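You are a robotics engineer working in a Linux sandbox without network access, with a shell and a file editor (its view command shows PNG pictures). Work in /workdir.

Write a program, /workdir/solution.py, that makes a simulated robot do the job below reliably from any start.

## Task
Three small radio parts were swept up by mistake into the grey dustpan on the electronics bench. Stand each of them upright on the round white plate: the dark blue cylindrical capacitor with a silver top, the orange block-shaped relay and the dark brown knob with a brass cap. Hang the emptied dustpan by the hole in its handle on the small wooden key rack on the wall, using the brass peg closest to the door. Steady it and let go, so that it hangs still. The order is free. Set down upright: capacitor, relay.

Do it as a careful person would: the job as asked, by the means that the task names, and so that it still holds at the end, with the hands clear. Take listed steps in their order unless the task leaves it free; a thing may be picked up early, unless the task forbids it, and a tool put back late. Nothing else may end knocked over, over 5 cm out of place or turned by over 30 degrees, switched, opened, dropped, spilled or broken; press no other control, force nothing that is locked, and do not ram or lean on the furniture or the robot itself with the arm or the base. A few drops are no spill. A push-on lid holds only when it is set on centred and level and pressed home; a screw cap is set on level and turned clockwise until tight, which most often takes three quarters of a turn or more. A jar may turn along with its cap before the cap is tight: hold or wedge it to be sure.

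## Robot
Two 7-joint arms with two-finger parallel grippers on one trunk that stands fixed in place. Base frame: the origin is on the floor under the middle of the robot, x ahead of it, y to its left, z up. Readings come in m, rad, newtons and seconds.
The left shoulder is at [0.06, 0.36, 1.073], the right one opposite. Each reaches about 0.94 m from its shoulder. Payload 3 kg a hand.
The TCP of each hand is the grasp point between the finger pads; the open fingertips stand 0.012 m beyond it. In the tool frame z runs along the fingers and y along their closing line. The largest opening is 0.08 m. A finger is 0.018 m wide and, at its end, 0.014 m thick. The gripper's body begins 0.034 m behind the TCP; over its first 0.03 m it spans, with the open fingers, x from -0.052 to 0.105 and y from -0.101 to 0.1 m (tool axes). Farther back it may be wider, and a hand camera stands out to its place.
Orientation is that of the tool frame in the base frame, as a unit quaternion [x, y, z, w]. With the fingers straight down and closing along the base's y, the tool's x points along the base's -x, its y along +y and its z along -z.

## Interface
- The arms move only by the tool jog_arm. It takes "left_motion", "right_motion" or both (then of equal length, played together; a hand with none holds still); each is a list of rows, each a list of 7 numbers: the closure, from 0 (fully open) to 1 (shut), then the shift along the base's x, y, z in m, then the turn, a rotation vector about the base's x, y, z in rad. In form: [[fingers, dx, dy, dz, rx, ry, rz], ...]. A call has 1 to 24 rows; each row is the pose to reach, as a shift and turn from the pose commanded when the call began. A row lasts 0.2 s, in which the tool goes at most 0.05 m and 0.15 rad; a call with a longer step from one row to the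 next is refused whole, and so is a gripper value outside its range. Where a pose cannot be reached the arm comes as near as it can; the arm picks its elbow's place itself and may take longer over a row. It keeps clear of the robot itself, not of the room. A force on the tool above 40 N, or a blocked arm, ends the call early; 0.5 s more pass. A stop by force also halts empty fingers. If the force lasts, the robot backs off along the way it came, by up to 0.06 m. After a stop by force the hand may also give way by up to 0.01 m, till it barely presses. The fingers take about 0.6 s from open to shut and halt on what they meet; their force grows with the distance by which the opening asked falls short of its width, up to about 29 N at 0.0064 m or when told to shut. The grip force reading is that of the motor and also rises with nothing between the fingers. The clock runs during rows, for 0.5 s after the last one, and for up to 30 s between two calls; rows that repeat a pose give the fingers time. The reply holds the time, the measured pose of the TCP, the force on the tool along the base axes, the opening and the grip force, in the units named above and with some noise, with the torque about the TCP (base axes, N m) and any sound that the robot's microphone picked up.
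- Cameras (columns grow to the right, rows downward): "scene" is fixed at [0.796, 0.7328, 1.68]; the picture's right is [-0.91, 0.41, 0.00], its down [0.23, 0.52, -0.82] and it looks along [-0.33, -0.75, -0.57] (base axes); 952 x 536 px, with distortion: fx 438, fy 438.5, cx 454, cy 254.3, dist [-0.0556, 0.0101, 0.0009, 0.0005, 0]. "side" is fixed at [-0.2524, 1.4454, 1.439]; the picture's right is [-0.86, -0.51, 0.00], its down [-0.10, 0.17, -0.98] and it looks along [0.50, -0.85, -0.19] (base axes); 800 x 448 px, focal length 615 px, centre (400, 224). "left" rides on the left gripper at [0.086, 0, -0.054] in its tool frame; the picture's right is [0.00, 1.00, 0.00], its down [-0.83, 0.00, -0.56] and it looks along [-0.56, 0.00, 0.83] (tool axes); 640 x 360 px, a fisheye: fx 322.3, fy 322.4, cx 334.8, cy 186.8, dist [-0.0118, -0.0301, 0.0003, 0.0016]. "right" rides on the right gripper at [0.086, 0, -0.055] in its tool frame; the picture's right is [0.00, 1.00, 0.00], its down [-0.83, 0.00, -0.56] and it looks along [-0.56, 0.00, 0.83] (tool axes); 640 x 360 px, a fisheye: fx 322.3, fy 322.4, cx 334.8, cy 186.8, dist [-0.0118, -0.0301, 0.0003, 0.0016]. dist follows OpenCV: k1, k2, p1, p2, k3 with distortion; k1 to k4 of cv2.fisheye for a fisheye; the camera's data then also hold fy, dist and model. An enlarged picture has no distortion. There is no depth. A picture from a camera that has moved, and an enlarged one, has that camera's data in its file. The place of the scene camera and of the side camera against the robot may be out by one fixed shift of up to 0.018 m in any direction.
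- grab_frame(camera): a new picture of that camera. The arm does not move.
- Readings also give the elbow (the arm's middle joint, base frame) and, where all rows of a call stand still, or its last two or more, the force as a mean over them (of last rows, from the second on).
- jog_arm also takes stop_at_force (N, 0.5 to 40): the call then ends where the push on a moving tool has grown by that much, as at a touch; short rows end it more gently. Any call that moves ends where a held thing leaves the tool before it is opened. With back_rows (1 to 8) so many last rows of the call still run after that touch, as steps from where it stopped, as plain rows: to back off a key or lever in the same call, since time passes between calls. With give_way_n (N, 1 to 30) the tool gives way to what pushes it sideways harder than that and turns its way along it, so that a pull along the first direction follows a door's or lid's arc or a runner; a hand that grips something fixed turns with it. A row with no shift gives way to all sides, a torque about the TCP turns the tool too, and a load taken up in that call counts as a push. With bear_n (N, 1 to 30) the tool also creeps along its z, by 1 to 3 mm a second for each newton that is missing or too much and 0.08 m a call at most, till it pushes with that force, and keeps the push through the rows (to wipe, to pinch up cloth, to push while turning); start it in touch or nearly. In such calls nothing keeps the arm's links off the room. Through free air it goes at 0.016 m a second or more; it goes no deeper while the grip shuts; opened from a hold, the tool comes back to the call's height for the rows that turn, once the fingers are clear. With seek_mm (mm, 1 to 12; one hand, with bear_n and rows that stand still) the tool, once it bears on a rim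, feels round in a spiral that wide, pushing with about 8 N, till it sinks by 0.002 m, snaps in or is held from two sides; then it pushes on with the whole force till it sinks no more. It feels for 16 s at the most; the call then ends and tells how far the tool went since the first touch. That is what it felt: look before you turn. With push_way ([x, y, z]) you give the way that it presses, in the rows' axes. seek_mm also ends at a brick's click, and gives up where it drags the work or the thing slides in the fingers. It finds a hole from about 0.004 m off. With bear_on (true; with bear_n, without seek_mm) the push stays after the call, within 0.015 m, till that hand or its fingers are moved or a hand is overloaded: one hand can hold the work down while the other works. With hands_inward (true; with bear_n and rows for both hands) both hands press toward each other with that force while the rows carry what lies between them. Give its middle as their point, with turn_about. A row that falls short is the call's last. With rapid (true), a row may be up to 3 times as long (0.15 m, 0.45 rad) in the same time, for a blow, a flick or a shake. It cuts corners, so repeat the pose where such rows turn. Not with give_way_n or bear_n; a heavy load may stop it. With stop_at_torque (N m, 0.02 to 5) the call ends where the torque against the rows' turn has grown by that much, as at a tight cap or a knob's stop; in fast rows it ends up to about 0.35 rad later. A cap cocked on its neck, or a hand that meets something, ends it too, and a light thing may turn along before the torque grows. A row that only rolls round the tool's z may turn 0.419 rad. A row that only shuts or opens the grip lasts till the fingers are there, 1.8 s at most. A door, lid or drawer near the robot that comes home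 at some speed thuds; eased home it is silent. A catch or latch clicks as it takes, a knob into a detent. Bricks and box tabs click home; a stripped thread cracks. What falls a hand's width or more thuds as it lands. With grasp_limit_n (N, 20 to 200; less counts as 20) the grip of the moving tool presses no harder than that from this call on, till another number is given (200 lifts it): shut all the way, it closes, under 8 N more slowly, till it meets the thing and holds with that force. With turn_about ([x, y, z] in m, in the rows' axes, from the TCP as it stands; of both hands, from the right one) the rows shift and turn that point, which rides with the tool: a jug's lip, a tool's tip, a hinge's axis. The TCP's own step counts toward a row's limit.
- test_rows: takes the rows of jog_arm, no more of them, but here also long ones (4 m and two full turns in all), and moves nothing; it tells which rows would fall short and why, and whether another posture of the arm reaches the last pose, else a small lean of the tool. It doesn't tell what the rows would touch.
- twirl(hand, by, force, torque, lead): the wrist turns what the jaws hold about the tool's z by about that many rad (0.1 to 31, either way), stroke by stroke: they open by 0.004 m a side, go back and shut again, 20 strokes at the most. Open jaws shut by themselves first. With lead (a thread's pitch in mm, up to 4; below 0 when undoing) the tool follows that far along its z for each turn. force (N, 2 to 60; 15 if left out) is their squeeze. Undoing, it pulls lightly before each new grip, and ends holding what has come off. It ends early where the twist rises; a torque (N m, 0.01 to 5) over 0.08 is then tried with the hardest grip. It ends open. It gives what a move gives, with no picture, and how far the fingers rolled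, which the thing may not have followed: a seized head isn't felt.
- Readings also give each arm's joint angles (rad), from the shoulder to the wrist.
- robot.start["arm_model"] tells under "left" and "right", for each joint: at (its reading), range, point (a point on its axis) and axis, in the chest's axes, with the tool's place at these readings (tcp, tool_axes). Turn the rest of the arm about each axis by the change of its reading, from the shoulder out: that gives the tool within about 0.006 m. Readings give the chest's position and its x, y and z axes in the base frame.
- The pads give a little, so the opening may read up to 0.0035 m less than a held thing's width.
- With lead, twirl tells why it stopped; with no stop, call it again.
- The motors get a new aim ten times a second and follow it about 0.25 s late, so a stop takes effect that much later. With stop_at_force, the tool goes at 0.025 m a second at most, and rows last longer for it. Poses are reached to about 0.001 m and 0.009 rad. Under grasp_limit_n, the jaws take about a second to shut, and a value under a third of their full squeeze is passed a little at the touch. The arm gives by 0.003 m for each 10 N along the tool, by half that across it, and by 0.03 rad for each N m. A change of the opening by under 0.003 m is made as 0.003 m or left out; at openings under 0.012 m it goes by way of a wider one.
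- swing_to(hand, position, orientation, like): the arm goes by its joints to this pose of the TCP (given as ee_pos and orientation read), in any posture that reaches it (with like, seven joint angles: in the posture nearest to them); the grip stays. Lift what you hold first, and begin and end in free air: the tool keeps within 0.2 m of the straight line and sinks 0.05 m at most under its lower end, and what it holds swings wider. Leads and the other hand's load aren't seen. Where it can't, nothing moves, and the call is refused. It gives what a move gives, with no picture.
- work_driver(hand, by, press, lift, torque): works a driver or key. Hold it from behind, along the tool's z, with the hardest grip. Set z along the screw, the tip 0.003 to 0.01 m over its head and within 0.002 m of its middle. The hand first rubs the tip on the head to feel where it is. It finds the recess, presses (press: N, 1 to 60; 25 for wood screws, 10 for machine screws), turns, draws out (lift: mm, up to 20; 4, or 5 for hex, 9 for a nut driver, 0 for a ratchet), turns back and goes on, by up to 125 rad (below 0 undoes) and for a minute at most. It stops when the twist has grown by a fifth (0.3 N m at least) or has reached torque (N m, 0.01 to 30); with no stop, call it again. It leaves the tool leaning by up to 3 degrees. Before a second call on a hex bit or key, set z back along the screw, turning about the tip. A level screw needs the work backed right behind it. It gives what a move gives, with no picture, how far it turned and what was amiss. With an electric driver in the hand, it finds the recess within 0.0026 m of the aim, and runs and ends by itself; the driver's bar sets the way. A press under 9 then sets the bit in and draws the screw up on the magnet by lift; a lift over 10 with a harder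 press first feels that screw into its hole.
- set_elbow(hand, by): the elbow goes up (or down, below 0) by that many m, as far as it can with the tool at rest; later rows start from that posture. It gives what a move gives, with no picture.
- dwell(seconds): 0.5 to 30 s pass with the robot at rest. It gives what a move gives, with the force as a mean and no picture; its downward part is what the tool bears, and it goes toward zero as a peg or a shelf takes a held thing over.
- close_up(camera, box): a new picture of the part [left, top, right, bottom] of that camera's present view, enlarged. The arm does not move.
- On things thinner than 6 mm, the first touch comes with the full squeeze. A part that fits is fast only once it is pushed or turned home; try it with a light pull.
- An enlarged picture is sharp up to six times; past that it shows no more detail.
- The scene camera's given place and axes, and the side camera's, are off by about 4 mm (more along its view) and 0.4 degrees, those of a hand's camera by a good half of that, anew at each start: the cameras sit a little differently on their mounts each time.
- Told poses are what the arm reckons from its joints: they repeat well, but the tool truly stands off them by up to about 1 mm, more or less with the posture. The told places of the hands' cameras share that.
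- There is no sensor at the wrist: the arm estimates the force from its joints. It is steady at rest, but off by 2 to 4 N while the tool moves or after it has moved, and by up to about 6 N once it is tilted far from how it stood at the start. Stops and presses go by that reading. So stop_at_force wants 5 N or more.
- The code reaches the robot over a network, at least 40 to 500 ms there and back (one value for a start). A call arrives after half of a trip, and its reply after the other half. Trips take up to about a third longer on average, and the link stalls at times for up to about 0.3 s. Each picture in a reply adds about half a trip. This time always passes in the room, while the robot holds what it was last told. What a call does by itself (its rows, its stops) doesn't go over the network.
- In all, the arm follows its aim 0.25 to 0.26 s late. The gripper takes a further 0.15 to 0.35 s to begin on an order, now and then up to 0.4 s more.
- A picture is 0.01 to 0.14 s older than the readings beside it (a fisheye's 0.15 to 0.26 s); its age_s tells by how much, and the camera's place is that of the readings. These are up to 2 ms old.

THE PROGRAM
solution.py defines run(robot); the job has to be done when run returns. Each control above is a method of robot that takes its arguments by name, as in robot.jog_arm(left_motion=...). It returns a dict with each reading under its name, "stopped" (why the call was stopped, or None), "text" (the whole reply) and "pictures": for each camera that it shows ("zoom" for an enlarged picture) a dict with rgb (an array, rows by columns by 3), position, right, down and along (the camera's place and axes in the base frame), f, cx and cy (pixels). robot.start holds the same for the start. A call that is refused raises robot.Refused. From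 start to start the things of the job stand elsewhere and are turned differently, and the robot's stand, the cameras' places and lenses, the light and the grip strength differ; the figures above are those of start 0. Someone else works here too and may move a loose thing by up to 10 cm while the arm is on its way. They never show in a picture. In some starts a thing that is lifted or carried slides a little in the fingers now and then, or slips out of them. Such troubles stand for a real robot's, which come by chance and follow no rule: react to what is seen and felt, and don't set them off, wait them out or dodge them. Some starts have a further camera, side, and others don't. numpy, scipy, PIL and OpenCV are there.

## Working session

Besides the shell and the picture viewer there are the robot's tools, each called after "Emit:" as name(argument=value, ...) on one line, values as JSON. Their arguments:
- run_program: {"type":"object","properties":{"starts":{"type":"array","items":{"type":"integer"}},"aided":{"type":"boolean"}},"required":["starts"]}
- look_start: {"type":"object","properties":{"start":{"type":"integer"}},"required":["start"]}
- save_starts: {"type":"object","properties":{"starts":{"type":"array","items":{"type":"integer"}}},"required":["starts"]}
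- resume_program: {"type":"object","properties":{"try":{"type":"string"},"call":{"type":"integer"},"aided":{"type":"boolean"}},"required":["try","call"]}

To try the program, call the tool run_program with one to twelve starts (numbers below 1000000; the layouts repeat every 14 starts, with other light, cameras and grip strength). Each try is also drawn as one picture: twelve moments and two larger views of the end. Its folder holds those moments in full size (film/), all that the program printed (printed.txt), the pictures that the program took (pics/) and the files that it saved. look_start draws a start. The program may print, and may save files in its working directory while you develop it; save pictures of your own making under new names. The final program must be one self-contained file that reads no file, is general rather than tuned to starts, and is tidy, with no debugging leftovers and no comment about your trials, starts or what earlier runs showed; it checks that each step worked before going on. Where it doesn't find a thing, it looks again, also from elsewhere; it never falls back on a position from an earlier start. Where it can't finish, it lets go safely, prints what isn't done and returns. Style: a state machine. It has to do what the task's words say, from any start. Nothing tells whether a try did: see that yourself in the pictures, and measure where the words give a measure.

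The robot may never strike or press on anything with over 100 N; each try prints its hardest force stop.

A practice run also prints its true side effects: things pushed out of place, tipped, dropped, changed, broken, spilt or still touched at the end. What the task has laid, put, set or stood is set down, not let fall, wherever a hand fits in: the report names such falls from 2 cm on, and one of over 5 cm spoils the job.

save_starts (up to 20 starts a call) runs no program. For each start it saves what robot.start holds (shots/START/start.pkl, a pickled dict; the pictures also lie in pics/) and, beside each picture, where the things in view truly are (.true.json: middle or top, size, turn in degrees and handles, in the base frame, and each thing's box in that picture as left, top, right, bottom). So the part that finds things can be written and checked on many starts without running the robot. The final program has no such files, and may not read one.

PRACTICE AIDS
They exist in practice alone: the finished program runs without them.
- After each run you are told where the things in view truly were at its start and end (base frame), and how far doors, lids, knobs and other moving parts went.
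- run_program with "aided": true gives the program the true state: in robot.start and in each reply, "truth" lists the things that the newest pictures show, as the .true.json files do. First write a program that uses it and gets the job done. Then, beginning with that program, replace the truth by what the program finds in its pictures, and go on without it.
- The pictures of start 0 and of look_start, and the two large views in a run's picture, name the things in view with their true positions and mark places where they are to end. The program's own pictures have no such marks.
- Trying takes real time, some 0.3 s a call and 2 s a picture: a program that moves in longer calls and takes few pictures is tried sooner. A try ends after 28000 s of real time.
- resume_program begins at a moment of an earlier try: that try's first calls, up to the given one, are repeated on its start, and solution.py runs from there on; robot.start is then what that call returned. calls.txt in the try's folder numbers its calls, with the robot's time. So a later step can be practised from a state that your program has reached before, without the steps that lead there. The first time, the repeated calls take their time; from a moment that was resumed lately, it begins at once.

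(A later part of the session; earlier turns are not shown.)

```bash
cd /workdir && wc -l src/main.py && sed -n 1,420p src/main.py
```

```text
1665 src/main.py
"""Stand three radio parts from the dustpan on the plate, then hang the dustpan on the key rack.

The job is a state machine (class Job). Every place comes from the hand cameras; the constants
below are only the shapes of the things and of the furniture.
"""
from collections import Counter, defaultdict, namedtuple
from functools import partial
from itertools import combinations, islice, product, takewhile

import cv2
import numpy as np
from scipy.spatial import ConvexHull
from scipy.spatial.distance import pdist
from scipy.spatial.transform import Rotation

X, Y, Z = np.eye(3)


# ---------------------------------------------------------------- geometry

def unit(v):
    return v / np.linalg.norm(v, axis=-1, keepdims=True)


def turn(axis, degrees):
    return cv2.Rodrigues(unit(np.asarray(axis, float)) * np.radians(degrees))[0]


def rotvec(matrix):
    return Rotation.from_matrix(matrix).as_rotvec()


def level_distance(a, b):
    return np.linalg.norm((a - b)[..., :2], axis=-1)


def heading(v):
    return np.degrees(np.arctan2(v[1], v[0]))


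class Pose:
    """A place p and an orientation R. Calling it carries local points into the outer frame."""

    def __init__(self, p=(0, 0, 0), R=np.eye(3)):
        self.p, self.R = np.array(p, float), np.array(R, float)

    def __call__(self, points):
        return np.asarray(points, float) @ self.R.T + self.p

    def __mul__(self, other):
        return Pose(self(other.p), self.R @ other.R)

    def inverse(self):
        return Pose(-self.p @ self.R, self.R.T)

    def local(self, points):
        return (np.asarray(points, float) - self.p) @ self.R

    def shifted(self, shift):
        return Pose(self.p + shift, self.R)

    def at_height(self, z):
        return Pose((self.p[0], self.p[1], z), self.R)

    def step_to(self, other):
        """The shift and the rotation vector that lead to the other pose."""
        return np.r_[other.p - self.p, rotvec(other.R @ self.R.T)]

    def stepped(self, step):
        return Pose(self.p + step[:3], cv2.Rodrigues(np.array(step[3:], float))[0] @ self.R)


def line(start, goal, shift, angle):
    """Poses from just after start up to goal, at most shift (m) and angle (rad) apart."""
    step = start.step_to(goal)
    count = int(max(np.linalg.norm(step[:3]) / shift, np.linalg.norm(step[3:]) / angle)) + 1
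    return [start.stepped(step * i / count) for i in range(1, count + 1)]


def circle(radius, z=0.0, count=24):
    angles = np.arange(count) * 2 * np.pi / count
    return np.c_[radius * np.cos(angles), radius * np.sin(angles), np.full(count, z)]


def lattice(*axes):
    return np.stack(np.meshgrid(*axes, indexing="ij"), -1).reshape(-1, len(axes))


def fingers_down(yaw, lean=0.0):
    """Tool orientation with the camera looking toward yaw; a lean makes it look more steeply."""
    return turn(Z, yaw) @ turn(Y, 180 + lean)


def block(x, y, z):
    """A box from its ranges: its centre, then its three half edges."""
    low, high = np.sort([x, y, z]).T
    return np.vstack([(low + high) / 2, np.diag(high - low) / 2])


def placed(pose, boxes):
    boxes = np.reshape(boxes, (-1, 4, 3)) @ pose.R.T
    boxes[:, 0] += pose.p
    return boxes


def corners(box):
    return box[0] + lattice((-1, 1), (-1, 1), (-1, 1)) @ box[1:]


def box_gap(these, those):
    """The least distance between two sets of boxes, by their separating axes."""
    a, b = np.broadcast_arrays(these[:, None], those[None])
    crossed = np.cross(unit(a[:, :, 1:, None]), unit(b[:, :, None, 1:])).reshape(*a.shape[:2], 9, 3)
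    axes = unit(np.concatenate([a[:, :, 1:], b[:, :, 1:], crossed + 1e-9], axis=2))
    spans = np.concatenate([a[:, :, :1] - b[:, :, :1], a[:, :, 1:], b[:, :, 1:]], axis=2)
    lengths = np.abs(axes @ spans.swapaxes(2, 3))
    return (2 * lengths[..., 0] - lengths.sum(axis=3)).max(axis=2).min()


def ball_gap(balls, boxes):
    """The least distance between balls (x, y, z, radius) and boxes."""
    local = np.einsum("nmk,mik->nmi", balls[:, None, :3] - boxes[:, 0], unit(boxes[:, 1:]))
    outside = np.maximum(np.abs(local) - np.linalg.norm(boxes[:, 1:], axis=2), 0)
    return (np.linalg.norm(outside, axis=2) - balls[:, 3:]).min()


def mirrored(points):
    return np.vstack([points, np.multiply(points, (1, -1, 1))])


def tilt(axis):
    """The angle (degrees) between a unit vector and straight up."""
    return np.degrees(np.arccos(np.clip(axis[2], -1, 1)))


# ---------------------------------------------------------------- shapes (m)

# The bench frame has its origin on the floor under the free corner of the bench top;
# x runs along the front edge and y points away from the wall.
BENCH_Z, BENCH_THICKNESS, WALL_Y = 0.86, 0.03, -0.71
FURNITURE = np.array([
    block((0, 2), (WALL_Y, 0), (0, BENCH_Z)),                   # bench
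    block((-3, 3), (-2, WALL_Y), (0, 3)),                       # wall
    block((-1.1, -0.15), (-2, WALL_Y + 0.022), (0, 2.1)),       # door and frame
    block((-0.35, -0.29), (-2, WALL_Y + 0.08), (0.92, 0.98)),   # door knob
    block((0.02, 2), (-2, WALL_Y + 0.28), (1.255, 1.29)),       # shelf
    block((0.02, 0.045), (-2, WALL_Y + 0.115), (0, 1.29)),      # shelf's leg
    block((0.56, 2), (-2, WALL_Y + 0.26), (1.29, 1.6)),         # books
    block((0.25, 1), (-2, WALL_Y + 0.365), (0, 1.01)),          # instruments with their controls
    block((0.29, 1), (-2, WALL_Y + 0.33), (0, 1.1)),            # fan and oscilloscope top
])

# The plate's frame lies in the middle of its rim.
PLATE_RADIUS, WELL_RADIUS, PLATE_RIM_Z, PLATE_WELL_Z = 0.1, 0.068, 0.88, 0.866
PLATE_SECTOR = np.vstack([
    placed(Pose((0, 0, PLATE_WELL_Z - PLATE_RIM_Z)), block((0, WELL_RADIUS), (-0.02, 0.02), (-0.006, 0))),
    placed(Pose(PLATE_RADIUS * X, turn(Y, -23)), block((-0.035, 0), (-0.027, 0.027), (-0.005, 0)))])
PLATE_BOXES = np.vstack([placed(Pose(R=turn(Z, yaw)), PLATE_SECTOR) for yaw in range(0, 360, 30)])

# The pan's frame lies under the middle of its back wall, with x toward the lip.
PAN_LENGTH, PAN_HALF, PAN_HEIGHT, PAN_FLOOR = 0.214, 0.1215, 0.0485, 0.0035
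LIP_X, HANDLE_TIP_X = 0.171, -0.127
HOLE, HOLE_RADIUS = np.array([-0.1135, 0, 0.052]), 0.0045
PAN_SOLIDS = [
    mirrored([(-0.002, 0.1205, 0), (0, PAN_HALF, PAN_HEIGHT), (0.05, PAN_HALF, PAN_HEIGHT), (PAN_LENGTH, PAN_HALF, 0)]),
    np.vstack([circle(radius, x, 16)[:, ::-1] + (0.042 - 0.089 * x) * Z for x, radius in (
        (0.009, 0.0118), (-0.06, 0.0117), (-0.118, 0.0101), (-0.122, 0.0086), (HANDLE_TIP_X, 0.002))])]
PAN_BOXES = np.vstack([
    [block((0, PAN_LENGTH), (-PAN_HALF, PAN_HALF), (0, PAN_FLOOR)),
     block((LIP_X, 0.19), (-PAN_HALF, PAN_HALF), (0, 0.006)),               # lip
     block((-0.002, 0.003), (-PAN_HALF, PAN_HALF), (0, PAN_HEIGHT)),        # back wall
     block((0, 0.015), (-PAN_HALF, PAN_HALF), (0.04, PAN_HEIGHT)),          # comb
     block((-0.03, 0.01), (-0.012, 0.012), (0.03, 0.056)),                  # handle
     block((HANDLE_TIP_X, -0.03), (-0.012, 0.012), (0.033, 0.063))],
    *(placed(Pose((0, y, 0)), block((0, length), (-0.002, 0.002), (0, height)))
      for y in (-0.12, 0.12) for length, height in ((0.05, PAN_HEIGHT), (0.1, 0.033), (0.15, 0.018))),
    *(placed(Pose((0.05, y, PAN_HEIGHT), turn(Y, 16)), block((0, 0.16), (-0.002, 0.002), (-0.006, 0)))
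      for y in (-0.12, 0.12))])


def handle_grip(lean):
    """The tool's pose on the handle, in the pan's frame. The camera then sees the hole."""
    return Pose((-0.046, 0, 0.046), fingers_down(0, lean))


# The rack's frame lies in the middle of its board's face, with y up and z out of the wall.
# A peg's frame lies in its tip, with z along it.
ON_WALL = np.c_[-X, Z, Y]
RACK_HALF, RACK_HALF_HEIGHT, RACK_THICKNESS = 0.068, 0.027, 0.012
PEG_RADIUS, PEG_LENGTH = 0.0025, 0.05
PEGS = [Pose((x, 0.004, 0.048), turn(X, -12)) for x in (-0.04, 0.04)]
RACK_BOX, RACK_WITH_PEGS = (
    block((-RACK_HALF, RACK_HALF), (-RACK_HALF_HEIGHT, RACK_HALF_HEIGHT), (-RACK_THICKNESS, z)) for z in (0, PEG_LENGTH))

# Edges on the side of an open finger that faces the camera, in the tool frame.
FINGER_EDGES = [[(0.011, 0.0474, 0.0085), (0.011, 0.0474, -0.006), (0.011, 0.0378, -0.0152)],
                [(0.011, 0.04, 0.0085), (0.011, 0.0524, 0.0085), (0.011, 0.0524, -0.0058), (0.011, 0.0645, -0.0215)]]


# ---------------------------------------------------------------- arm model

HAND_BOXES = np.array([
    block((-0.021, 0.021), (-0.101, 0.101), (-0.05, -0.034)),    # body
    block((-0.032, 0.032), (-0.104, 0.104), (-0.105, -0.05)),
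    block((-0.053, -0.03), (-0.045, 0.045), (-0.085, -0.048)),   # box on its back
    block((0.075, 0.107), (-0.016, 0.016), (-0.085, -0.052)),    # camera
    block((0.03, 0.1), (-0.025, 0.025), (-0.125, -0.075)),       # camera's bracket
])
FINGER_TIP = 0.012
# A finger from its tip up: half its width, its thickness, and the range along the tool.
FINGER_STEPS = [(0.009, 0.014, (-0.006, FINGER_TIP)), (0.011, 0.02, (-0.016, -0.006)), (0.011, 0.027, (-0.034, -0.016))]


def finger_boxes(opening):
    inner = opening / 2
    return np.array([block((-half, half), (side * inner, side * (inner + thickness)), heights)
                     for half, thickness, heights in FINGER_STEPS for side in (1, -1)])


class Arm:
    """Kinematics of one arm in the base frame."""

    def __init__(self, model, chest):
        self.home = np.array(model["at"])
        self.low, self.high = np.array(model["range"]).T
        self.points = chest(model["point"])
        self.shoulder = self.points[1]
        self.axes = unit(np.array(model["axis"]) @ chest.R.T)
        self.cross = np.array([np.cross(np.eye(3), axis) for axis in self.axes])
        axes = Rotation.from_matrix(np.array(model["tool_axes"]).T).as_matrix()
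        self.tool = chest * Pose(model["tcp"], axes)

    def forward(self, q):
        """The tool's pose, and a point on each joint's axis with that axis."""
        by = (q - self.home)[:, None, None]
        turns = np.eye(3) + np.sin(by) * self.cross + (1 - np.cos(by)) * self.cross @ self.cross
        R, shift = np.eye(3), np.zeros(3)
        points, axes = np.empty((7, 3)), np.empty((7, 3))
        for i in range(7):
            points[i], axes[i] = R @ self.points[i] + shift, R @ self.axes[i]
            R = R @ turns[i]
            shift = points[i] - R @ self.points[i]
        return Pose(shift, R) * self.tool, points, axes

    def jacobian(self, q):
        tool, points, axes = self.forward(q)
        return tool, np.vstack([np.cross(axes, tool.p - points).T, axes.T])

    def solve(self, goal, q, rounds=12):
        """The joint angles near q that reach the goal, or None."""
        for _ in range(rounds):
            tool, jacobian = self.jacobian(q)
            error = tool.step_to(goal)
            if np.abs(error).max() < 5e-4:
                return q
            step = jacobian.T @ np.linalg.solve(jacobian @ jacobian.T + 1e-4 * np.eye(6), error)
            q = np.clip(q + step / max(1, np.abs(step).max() / 0.4), self.low + 0.03, self.high - 0.03)
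        return None

    def swivels(self, q, side):
        """Postures, step by step, as the elbow swings to one side with the tool at rest."""
        tool, way = self.forward(q)[0], side * np.eye(7)[2]
        for _ in range(16):
            idle = np.linalg.svd(self.jacobian(q)[1])[2][-1]
            way = idle * np.sign(idle @ way)
            q = self.solve(tool, q + 0.2 * way)
            if q is None:
                return
            yield q

    def slack(self, q):
        """How far (rad) the posture is from a joint's end or from a stretched elbow."""
        return min((q - self.low).min(), (self.high - q).min(), q[3] - 0.55)

    def balls(self, q):
        """Balls (x, y, z, radius) that cover the arm from its foot to the hand."""
        tool, points, axes = self.forward(q)
        shoulder, upper, elbow, wrist = points[[1, 2, 3, 5]]
        forearm = wrist + axes[4] * ((elbow - wrist) @ axes[4])
        pieces = [(shoulder - np.outer((0.2, 0.1), Z), 0.075),
                  (shoulder + np.outer((-0.07, 0.07), axes[1]), 0.06),
                  (np.linspace(shoulder, upper, 4), 0.075),
                  (elbow + np.outer((-0.045, 0.045), axes[3]), 0.065),
                  (np.linspace(forearm, wrist, 6), 0.065),
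                  (wrist + np.outer((-0.05, 0.05), axes[5]), 0.06),
                  (tool(np.outer((-0.235, -0.18, -0.125), Z)), 0.052),
                  (tool([(0.045, 0, -0.125)]), 0.04)]
        return np.array([(*centre, radius) for centres, radius in pieces for centre in centres])


# ---------------------------------------------------------------- pictures

class View:
    """One picture of a hand camera, with its colours as logarithms."""

    def __init__(self, picture, cast=0):
        axes = np.array([picture["right"], picture["down"], picture["along"]]).T
        self.eye = Pose(picture["position"], Rotation.from_matrix(axes).as_matrix())
        self.focal = np.array([picture["f"], picture.get("fy", picture["f"])])
        self.centre = np.array([picture["cx"], picture["cy"]])
        self.lens = picture["dist"] if picture.get("model") == "fisheye" else None
        rgb = np.asarray(picture["rgb"], np.float32)
        rgb = cv2.GaussianBlur(rgb, None, 1.3 if self.lens is None else 0.7)
        self.tone = (np.log(rgb + 4) - cast).astype(np.float32)
        self.light = self.tone.mean(axis=2)
        self.red, self.yellow = (self.tone[..., i] - self.tone[..., i + 1] for i in (0, 1))
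        self.hidden = np.zeros(self.light.shape, np.uint8)
        self.images = {}

    def hide(self, boxes):
        """Leave out what the boxes cover."""
        for box in boxes:
            hull = cv2.convexHull(np.int32(self.pixels(corners(box))))
            cv2.fillConvexPoly(self.hidden, hull, 1)
            cv2.polylines(self.hidden, [hull], True, 1, int(self.focal[0] / 25))

    def image(self, cue):
        """The image that a cue, a function of the view, makes of this view."""
        if cue not in self.images:
            self.images[cue] = cue(self).astype(np.float32)
            self.images[cue][self.hidden > 0] = np.nan
        return self.images[cue]

    def pixels(self, points):
        local = self.eye.local(points)
        off_axis = np.linalg.norm(local[..., :2], axis=-1, keepdims=True) + 1e-9
        angle = np.minimum(np.arctan2(off_axis, local[..., 2:]), 1.4)
        if self.lens is None:
            radius = np.tan(angle)
        else:
            radius = np.where(angle < 1.1, angle * np.polyval([*self.lens[::-1], 1], angle ** 2), 5)
        return local[..., :2] * radius / off_axis * self.focal + self.centre

    def read(self, cue, points):
        """A cue's values at a grid of points in the room; NaN where they aren't in view."""
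        where = self.pixels(points).astype(np.float32)
        return cv2.remap(self.image(cue), where, None, cv2.INTER_LINEAR, borderValue=[np.nan] * 4)


def ramp(values, zero, one):
    return np.clip((values - zero) / (one - zero), 0, 1)


def share(mask):
    return mask / mask.sum()


def within(x, y, x0, x1, y0, y1, grow=0.0):
    return (x > x0 - grow) & (x < x1 + grow) & (y > y0 - grow) & (y < y1 + grow)


def plane_grid(half, cell):
    ticks = np.arange(-round(half / cell), round(half / cell) + 1) * cell
    return lattice(ticks, ticks, [0.0]).reshape(len(ticks), len(ticks), 3)


def search(views, frame, half, cell, stencil, radius, yaws=(0,)):
    """Slide a stencil of weights for some cues over a square in the frame's xy plane.

    Returns the best pose for each yaw, the best of them first."""
    grid, seen, found = plane_grid(half, cell), {}, []
    for yaw in yaws:
        x, y, _ = np.moveaxis(plane_grid(radius, cell) @ turn(Z, yaw), 2, 0)
        scores = 0
        for cue, weights in stencil(x, y).items():
            if cue not in seen:
                seen[cue] = np.nan_to_num(np.fmin.reduce([view.read(cue, frame(grid)) for view in views]))
            scores += cv2.filter2D(seen[cue], -1, weights, borderType=cv2.BORDER_CONSTANT)
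        found.append((scores.max(), frame * Pose(grid.reshape(-1, 3)[scores.argmax()], turn(Z, yaw))))
    return [pose for _, pose in sorted(found, key=lambda entry: -entry[0])]


def along(corners, spacing):
    """Evenly spaced points on a polyline, and its direction at each."""
    sides = np.diff(corners, axis=0)
    ends = np.r_[0, np.cumsum(np.linalg.norm(sides, axis=1))]
    at = np.arange(spacing / 2, ends[-1], spacing)
    side = np.searchsorted(ends, at) - 1
    ways = unit(sides[side])
    return np.asarray(corners)[side] + ways * (at - ends[side])[:, None], ways


def silhouette(solids, spacing):
    """The outline of some convex solids, as a function of the eye's place in their frame."""
    middle = np.vstack(solids).mean(axis=0)

    def outline(eye):
        ahead = unit(middle - eye)
        right = unit(np.cross(ahead, np.eye(3)[np.abs(ahead).argmin()]))
        screen = np.c_[right, np.cross(right, ahead)]

        def flat(points):
            return (points - eye) @ screen / ((points - eye) @ ahead)[:, None]

        hulls, pieces = [ConvexHull(flat(solid)) for solid in solids], []
        for solid, hull in zip(solids, hulls):
            points, ways = along(solid[np.r_[hull.vertices, hull.vertices[0]]], spacing)
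            free = np.ones(len(points), bool)
            for other in hulls:
                if other is not hull:
                    free &= (flat(points) @ other.equations[:, :2].T + other.equations[:, 2]).max(axis=1) > 0
            pieces.append(np.c_[points, ways][free])
        return np.hsplit(np.vstack(pieces), 2)

    return outline


def nearest_edges(view, cue, outline, pose, reach):
    """For points on an outline: their normals, and the distance and contrast of an edge within reach.

    A cue with one channel has to fall from the inside outward; in colour any change counts."""
    points, ways = outline(pose.local(view.eye.p))
    points = pose(points)
    normals = unit(np.cross(ways @ pose.R.T, view.eye.p - points))
    offsets = np.linspace(-reach, reach, 25)
    pixel = np.linalg.norm(view.eye.p - points, axis=1, keepdims=True) / view.focal[0]
    span = np.maximum(reach / 8, (2.5 if view.lens is None else 1.3) * pixel)
    inner, outer = (view.read(cue, points[:, None] + normals[:, None] * (offsets + side)[..., None])
                    for side in (-span, span))
    fall = np.nan_to_num(inner - outer)
```

```bash
cd /workdir && sed -n 420,860p src/main.py
```

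```text
    fall = np.nan_to_num(inner - outer)
    if fall.ndim == 3:
        fall = np.linalg.norm(fall, axis=2)
    peak = (fall * (1 - 0.5 * (offsets / reach) ** 2)).argmax(axis=1)
    return points, normals, offsets[peak], fall[np.arange(len(peak)), peak]


def fit(views, cue, outline, pose, moves, reaches, contrast):
    """Draw an outline onto the edges that the views show.

    moves holds the steps (shift, rotation vector) by which the pose may change. Returns the
    pose and its support: the share of the outline that lies on an edge of that contrast."""
    for reach in reaches:
        edges = [nearest_edges(view, cue, outline, pose, reach) for view in views]
        points, normals, offsets, fall = map(np.concatenate, zip(*edges))
        strength = ramp(fall, contrast / 3, contrast)
        slopes = np.c_[normals, np.cross(points - pose.p, normals)] @ moves.T
        damping = 0.002 * slopes.T @ slopes + 1e-9 * np.eye(len(moves))
        misses = offsets
        for scale in (1, 0.5, 0.3, 0.2, 0.2):
            weighted = slopes.T * strength / (1 + (misses / (scale * reach)) ** 2) ** 2
            amounts = np.linalg.solve(weighted @ slopes + damping, weighted @ offsets)
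            misses = offsets - slopes @ amounts
        pose = pose.stepped(amounts @ moves)
    return pose, np.mean(strength * ramp(np.abs(misses), 0.6 * reach, 0.15 * reach))


def best_fit(views, cue, outline, guesses, moves, reaches, contrast):
    return max((fit(views, cue, outline, guess, moves, reaches, contrast) for guess in guesses),
               key=lambda found: found[1])


def own_moves(pose, which):
    """Some of the six steps along and about a pose's own axes."""
    return np.kron(np.eye(2), pose.R.T)[which]


SLIDE, SLIDE_AND_TURN = np.eye(6)[:2], np.eye(6)[[0, 1, 5]]


# ---------------------------------------------------------------- cues

def tone(view):
    return view.tone


def light(view):
    return view.light - np.percentile(view.light, 70)


def warmth(view):
    return view.red + view.yellow


def wood(view):
    return ramp(warmth(view), 0.08, 0.36) * ramp(view.yellow, 0.05, 0.14)


def pale_wood(view):
    return view.image(wood) * ramp(view.yellow - view.red, -0.08, 0)


def grey(view):
    return 0.5 - view.image(wood)


def white(view):
    return view.image(light) + view.image(grey)


def grey_shade(view):
    return (1 - view.image(wood)) * np.clip(view.light - np.median(view.light), -0.4, 0.4)


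# ---------------------------------------------------------------- finding things

def colour_cast(picture):
    """The tint of the picture's bright grey things."""
    view = View(picture)
    bright = view.light > np.percentile(view.light, 65)
    neutral = view.tone[bright & (warmth(view) <= np.percentile(warmth(view)[bright], 40))]
    return np.median(neutral - neutral.mean(axis=1, keepdims=True), axis=0)


def mount_offset(view, tool):
    """How far the camera sits off its given place (tool axes), told by the open fingers."""
    edges = np.concatenate([along(np.multiply(edge, (1, side, 1)), 0.001)
                            for edge in FINGER_EDGES for side in (1, -1)], axis=1)
    across = np.arange(-3, 4) * 0.002
    guesses = [tool.shifted(view.eye.R @ shift) for shift in lattice(across, across, (-0.005, 0, 0.005))]
    pose, support = best_fit([view], tone, lambda eye: edges, guesses, np.eye(6)[:3], (0.002, 0.0015, 0.001), 0.25)
    return (tool.p - pose.p) @ tool.R, support


def find_bench(views):
    """The bench frame, from the two edges of the wooden top that meet at its free corner."""
    def stencil(x, y):
        top = within(x, y, 0, 0.8, -0.5, 0)
        rim = top & ((x < 0.04) | (y > -0.04))
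        beside = within(x, y, -0.05, 0.8, -0.5, 0.05) & ~top
        return {pale_wood: share(rim) - share(beside) - share(within(x, y, -0.3, 0, -0.4, 0))}

    def outline(eye):
        heights = BENCH_Z - BENCH_THICKNESS * np.array([eye[1] > 0, eye[0] < 0])
        front = along(np.array([(0.7, 0, 0), (0, 0, 0)]) + heights[0] * Z, 0.01)
        end = along(np.array([(0, 0, 0), (0, -0.5, 0)]) + heights[1] * Z, 0.01)
        return np.concatenate([front, end], axis=1)

    guesses = search(views, Pose((0.4, 0, BENCH_Z)), 1.1, 0.0125, stencil, 0.82, range(0, 360, 4))
    guesses = [pose.at_height(0) for pose in guesses[:12]]
    return max((best_fit([view], pale_wood, outline, guesses, SLIDE_AND_TURN, (0.04, 0.03, 0.02, 0.01), 0.3)
                for view in views), key=lambda found: found[1])


def find_plate(view, bench):
    def stencil(x, y):
        radius = np.hypot(x, y)
        return {white: share(radius < PLATE_RADIUS - 0.005) - share(abs(radius - PLATE_RADIUS - 0.012) < 0.008)}

    guesses = search([view], bench * Pose((0.15, -0.35, PLATE_RIM_Z)), 0.4, 0.005, stencil, 0.125)
    outline = silhouette([circle(PLATE_RADIUS, count=72)], 0.008)
    return best_fit([view], white, outline, guesses, SLIDE, (0.015, 0.008, 0.006), 0.4)


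def plate_tint(view, plate):
    """What is left of the colour cast, told by the white plate."""
    seen = np.nanmedian(view.read(tone, plate(plane_grid(0.05, 0.005))).reshape(-1, 3), axis=0)
    return np.nan_to_num(seen - seen.mean())


def find_pan(view, bench):
    def stencil(x, y):
        tray, lip = (within(x, y, x0, x1, -PAN_HALF, PAN_HALF) for x0, x1 in ((0, LIP_X), (LIP_X, PAN_LENGTH)))
        whole = tray | lip | within(x, y, HANDLE_TIP_X, 0, -0.02, 0.02)
        around = within(x, y, 0, PAN_LENGTH, -PAN_HALF, PAN_HALF, 0.035) & ~whole
        return {grey: share(whole) - share(around), grey_shade: share(tray & (x > 0.1)) - share(lip)}

    frame = bench * Pose((0.15, -0.25, BENCH_Z + 0.01))
    guesses = search([view], frame, 0.45, 0.0075, stencil, 0.3, range(0, 360, 5))
    guesses = [pose.at_height(BENCH_Z) for pose in guesses[:4]]
    outline = silhouette(PAN_SOLIDS, 0.006)
    return best_fit([view], grey, outline, guesses, SLIDE_AND_TURN, (0.03, 0.02, 0.012, 0.008, 0.006), 0.4)


def dark_wood(view):
    return ramp(view.red, 0.12, 0.3)


def gleam(view):
    return ramp(view.yellow - view.red, 0, 0.7)


def find_rack(view, bench):
    def stencil(x, y):
        board, wider = (within(x, y, -RACK_HALF, RACK_HALF, -RACK_HALF_HEIGHT, RACK_HALF_HEIGHT, grow)
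                        for grow in (0, 0.012))
        return {dark_wood: share(board) - share(wider & ~board)}

    wall = bench * Pose((0, WALL_Y + RACK_THICKNESS, 1.35), ON_WALL)
    guesses = search([view], wall, 0.4, 0.004, stencil, 0.09)
    outline = silhouette([corners(RACK_BOX)], 0.004)
    return best_fit([view], dark_wood, outline, guesses, own_moves(wall, [0, 1]), (0.012, 0.008, 0.006), 0.5)


def peg_by_door(view, rack):
    """Of the rack's pegs, the one on the side where the wall gives way to the wooden door."""
    def door_share(peg):
        beside = plane_grid(0.03, 0.005) + (np.sign(peg.p[0]) * (RACK_HALF + 0.07), 0.04, 0)
        return np.nan_to_num(view.read(dark_wood, rack(beside))).mean()

    return rack * max(PEGS, key=door_share)


def refit_peg(views, peg, spread):
    """The peg's pose near the given one. Only two views or more can tell its distance."""
    outline = silhouette([circle(PEG_RADIUS)], 0.0005)
    moves = own_moves(peg, [0, 1, 2] if len(views) > 1 else [0, 1])
    ticks = np.arange(-spread, spread + 1e-4, 0.003)
    guesses = [peg.stepped(amounts @ moves) for amounts in lattice(*[ticks] * len(moves))]
    return best_fit(views, gleam, outline, guesses, moves, (0.0025, 0.0015, 0.0012), 0.3)


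def pan_from_behind(eye):
    """The outline of the pan's handle and back wall, all that the hand which holds it sees."""
    pieces = [np.hstack(silhouette([solid], spacing)(eye)) for solid, spacing in zip(PAN_SOLIDS, (0.004, 0.0012))]
    return np.hsplit(np.vstack([piece[piece[:, 0] < end] for piece, end in zip(pieces, (0, -0.065))]), 2)


def refit_held_pan(view, tool, pan):
    """The pose of the pan in the fingers, where it may have swung or slid."""
    guesses = [tool * Pose(R=turn(Y, swing)) * tool.inverse() * pan * Pose(slide * X)
               for swing, slide in product(range(-16, 33, 8), (-0.008, 0, 0.008, 0.016))]
    moves = own_moves(tool, [0, 1, 2, 4])
    guesses += [fit([view], tone, pan_from_behind, guess, moves, (0.008, 0.005), 0.25)[0] for guess in guesses]
    pan = best_fit([view], tone, pan_from_behind, guesses, moves, (0.003, 0.002, 0.0015), 0.25)[0]
    return fit([view], tone, pan_from_behind, pan, np.eye(6), (0.003, 0.002, 0.0015), 0.25)


def blue(view):
    return ramp(warmth(view), -0.09, -0.23)


def orange(view):
    return ramp(view.red, 0.33, 0.42) * ramp(view.yellow, 0.35, 0.5)


def brass(view):
    return ramp(view.yellow - view.red, 0.25, 0.4) * ramp(view.red, 0.4, 0.3)


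def rusty(view):
    return ramp(view.red, 0.08, 0.18) * ramp(view.red - view.yellow, -0.07, 0.02) * ramp(view.red, 0.7, 0.6)


def brown(view):
    return np.maximum(rusty(view) * ramp(light(view), -0.2, -0.5) * (1 - orange(view)), brass(view))


def warm(view):
    return np.maximum.reduce([rusty(view), orange(view), brass(view)])


class Kind:
    """One of the radio parts. Its frame lies in its middle, with z up when it stands upright.

    The cue colour tells it from other things; the cue body also takes in its shaded and shiny
    faces. The rests are the ways in which it can lie."""

    def __init__(self, name, colour, body, solids, rests):
        self.name, self.colour, self.body, self.solids, self.rests = name, colour, body, solids, rests
        self.outline = silhouette(solids, 0.0015)
        self.points = np.vstack(solids)
        self.box = block(*zip(self.points.min(axis=0), self.points.max(axis=0)))

    def rolls(self, pose):
        """Whether it is round and, at that pose, lies on its side."""
        return self is not RELAY and abs(pose.R[2, 2]) < 0.7


CAPACITOR = Kind("capacitor", blue, blue,
                 [np.r_[circle(0.0095, -0.0125), circle(0.0095, 0.0115), circle(0.0082, 0.013)]],
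                 [turn(X, 0), turn(X, 90), turn(X, 180)])
RELAY = Kind("relay", orange, warm,
             [lattice((-0.0139, 0.0139), (-0.0099, 0.0099), (-0.0109, 0.0109))],
             [turn(X, 0), turn(X, 90), turn(Y, 90), turn(X, 180)])
KNOB = Kind("knob", brown, warm,
            [np.r_[circle(0.0128, -0.008), circle(0.0128, -0.006)], np.r_[circle(0.008, -0.006), circle(0.008, 0.0075)]],
            [turn(X, 0), turn(X, 110), turn(X, 180)])
PARTS = (RELAY, KNOB, CAPACITOR)


def spot_part(kind, views, frame, half, allowed):
    """The place on a level plane where the views show a spot of the part's colour, or None."""
    grid = frame(plane_grid(half, 0.002))
    seen = np.array([view.read(kind.colour, grid) for view in views])
    colour = (np.nansum(seen, axis=0) / np.maximum(np.isfinite(seen).sum(axis=0), 1)).astype(np.float32)
    scores = (cv2.GaussianBlur(colour, None, 4) - 1.5 * cv2.GaussianBlur(colour, None, 12)) * allowed(grid)
    log('   spot', kind.name, grid.reshape(-1, 3)[scores.argmax()], round(scores.max(), 2))  #DBG
    return grid.reshape(-1, 3)[scores.argmax()] if scores.max() > 0.03 else None


def end_face(kind, view, pose, end):
    """Whether the top (end 1) or bottom (-1) face bears the top's mark: -1 to 1, 0 if unseen."""
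    facing = ramp(end * pose.R[:, 2] @ unit(view.eye.p - pose.p), 0.2, 0.45)
    size = (0.01, 0.0045, 0) if kind is RELAY else (0.004, 0.004, 0)
    patch = pose(plane_grid(1, 0.05) * size + end * kind.solids[-1][:, 2].max() * Z)
    shade = view.read(light, patch)
    if kind is KNOB or np.isnan(shade).any():
        return 0.0
    if kind is RELAY:
        strokes = cv2.morphologyEx(shade, cv2.MORPH_CLOSE, np.ones((13, 25))) - shade > 0.15
        printed = ramp(strokes.mean(), 0.03, 0.12)
        return facing * (printed - (1 - printed) * view.read(orange, patch).mean())
    ground = np.median(np.nan_to_num(view.read(warmth, pose.p + circle(0.02)[None]))) * kind.rolls(pose)
    silver = ramp(np.median(view.read(warmth, patch)) - ground / 2, -0.32, -0.12)
    glare = ramp(np.median(shade), 0.2, 0.4)
    return facing * (1 - glare) * (2 * silver - 1)


def judge_part(kind, views, pose):
    """A pose's support, with a little play for each view, and its score with the marks on its ends."""
    seen, supports = zip(*(fit([view], tone, kind.outline, pose, SLIDE, (0.003, 0.002), 0.25) for view in views))
    marks = sum(end_face(kind, view, there, 1) - max(0, end_face(kind, view, there, -1))
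                for view, there in zip(views, seen))
    return np.mean(supports) * np.array([1, 1 + 0.45 * np.clip(marks, -1, 1)])


def refit_part(kind, views, pose):
    """A part's pose near a given level one, with its support and score. It leans only if that fits clearly better."""
    moves = SLIDE if kind is not RELAY and abs(pose.R[2, 2]) > 0.99 else SLIDE_AND_TURN
    pose = fit(views, kind.body, kind.outline, pose, moves, (0.01, 0.006), 0.5)[0]
    level = fit(views, tone, kind.outline, pose, moves, (0.004, 0.003, 0.0025), 0.25)[0]
    moves, doubt = (np.eye(6), 0.6) if len(views) > 1 else (np.eye(6)[[0, 1, 3, 4]], 1.5)
    leaning = fit(views, tone, kind.outline, level, moves, (0.003, 0.003, 0.0025, 0.002), 0.25)[0]
    step = level.step_to(leaning)
    trust = 1 - doubt * np.linalg.norm(step[3:5]) - 20 * abs(step[2])
    return max((level, *judge_part(kind, views, level)), (leaning, *trust * judge_part(kind, views, leaning)),
               key=lambda found: found[1])


def read_part(kind, views, place, floor):
    """The likeliest pose of a part that rests near the place, its support and its lead over others."""
    found = []
    for rest in kind.rests:
        middle = (*place[:2], floor - (kind.points @ rest[2]).min())
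        span = 360 if abs(rest[2, 2]) < 0.99 else 180 if kind is RELAY else 1
        for yaw in range(0, span, 30):
            found.append(refit_part(kind, views, Pose(middle, turn(Z, yaw) @ rest)))
    pose, support, score = max(found, key=lambda entry: entry[2])
    rival = max(score for other, _, score in found if other.R[:, 2] @ pose.R[:, 2] < 0.8)
    return pose, support, score - rival


# ---------------------------------------------------------------- what is known of the room

class Scene:
    """Where the things were last seen, and the boxes that the arms keep clear of."""

    def __init__(self):
        self.bench = self.plate = self.pan = self.peg = None
        self.pan_hangs = False
        self.parts = {}
        self.decoys = defaultdict(list)
        self.obstacles = {}

    def boxes(self, ignore=None):
        return np.vstack([boxes for name, boxes in self.obstacles.items() if name != ignore])

    def note(self, part, pose):
        self.parts[part] = pose
        self.obstacles[part] = placed(pose, part.box)

    def forget(self, part):
        self.parts.pop(part, None)
        self.obstacles.pop(part, None)

    def down(self, yaw, lean=0.0):
        return self.bench.R @ fingers_down(yaw, lean)

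    def from_plate(self, points):
        return level_distance(points, self.plate.p)

    def over_plate(self, points):
        return self.from_plate(points) < PLATE_RADIUS

    def in_pan(self, points):
        x, y, _ = np.moveaxis(self.pan.local(points), -1, 0)
        return within(x, y, 0, PAN_LENGTH - 0.01, -PAN_HALF, PAN_HALF) & (not self.pan_hangs)

    def floor(self, point):
        """The height of whatever a part at that point rests on."""
        if self.over_plate(point):
            return np.interp(self.from_plate(point), (WELL_RADIUS, PLATE_RADIUS), (PLATE_WELL_Z, PLATE_RIM_Z))
        return BENCH_Z + PAN_FLOOR * self.in_pan(point)

    def likely(self, part, points):
        """How likely the part is at these points: most in the pan or on the plate, less on the
        free bench top, and not at all where something else is known to look like it."""
        x, y, _ = np.moveaxis(self.bench.local(points), -1, 0)
        weights = 0.4 * (within(x, y, 0, 0.235, -0.59, 0) | within(x, y, 0, 0.48, -0.33, 0))
        weights[(self.from_plate(points) < PLATE_RADIUS - 0.01) | self.in_pan(points)] = 1
        relay = [self.parts[RELAY].p] if part is KNOB and RELAY in self.parts else []
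        for place in self.decoys[part] + relay:
            weights[level_distance(points, place) < 0.02] = 0
        return weights


# ---------------------------------------------------------------- the robot

class Trouble(Exception):
    """A step didn't work; the state machine decides what follows."""


Way = namedtuple("Way", "option path posture")
NO_BOXES = np.zeros((0, 4, 3))


class Hand:
    """One arm with its gripper and camera. Its ways are checked against the scene's obstacles."""

    OPENING = 0.08

    def __init__(self, rig, scene, name):
        self.rig, self.scene, self.name = rig, scene, name
        self.random = np.random.default_rng(0)
        start = rig.robot.start
        self.arm = Arm(start["arm_model"][name], Pose(start["chest position"], np.array(start["chest axes"]).T))
        self.closure = 0.0
        self.load = NO_BOXES
        self.cast, self.offset, self.offset_support = colour_cast(start["pictures"][name]), np.zeros(3), 0.6
        self.calibrate(start["pictures"][name])
        self.finder = self.view(start["pictures"][name])
        self.finder.eye = self.pose.inverse() * self.finder.eye

    def reading(self, what):
        return np.array(self.rig.reading[f"{self.name}_{what}"])

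    @property
    def pose(self):
        return Pose(self.reading("ee_pos"), Rotation.from_quat(self.reading("orientation")).as_matrix())

    @property
    def joints(self):
        return self.reading("joint angles")

    @property
    def width(self):
        return float(self.reading("gripper_width"))

    @property
    def holding(self):
        return self.closure == 1 and self.width > 0.008

    @property
    def other(self):
        return self.rig.left if self is self.rig.right else self.rig.right

    def calibrate(self, picture):
        offset, support = mount_offset(View(picture), self.pose)
        log('calibrate', self.name, offset * 1e3, round(support, 2))  #DBG
        if support > self.offset_support:
            self.offset, self.offset_support = offset, support

    def view(self, picture):
        view = View(picture, self.cast)
        view.eye = view.eye.shifted(self.pose.R @ self.offset)
        view.hide(placed(self.pose, finger_boxes(self.width)))
        keep(self, picture)  #DBG
        return view

    def look(self):
        picture = self.rig.robot.grab_frame(camera=self.name)["pictures"][self.name]
        if self.offset_support < 0.75 and self.closure == 0:
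            self.calibrate(picture)
        return self.view(picture)

    def zoom(self, point, radius):
        """An enlarged view of what lies within the radius (m) of the point."""
        point, size = self.pose.local(point), np.array(self.finder.light.shape[::-1])
        half = np.clip(self.finder.focal[0] * radius / np.linalg.norm(point - self.finder.eye.p), 40, size[1] / 2 - 1)
        middle = np.clip(self.finder.pixels(point), half, size - half)
```

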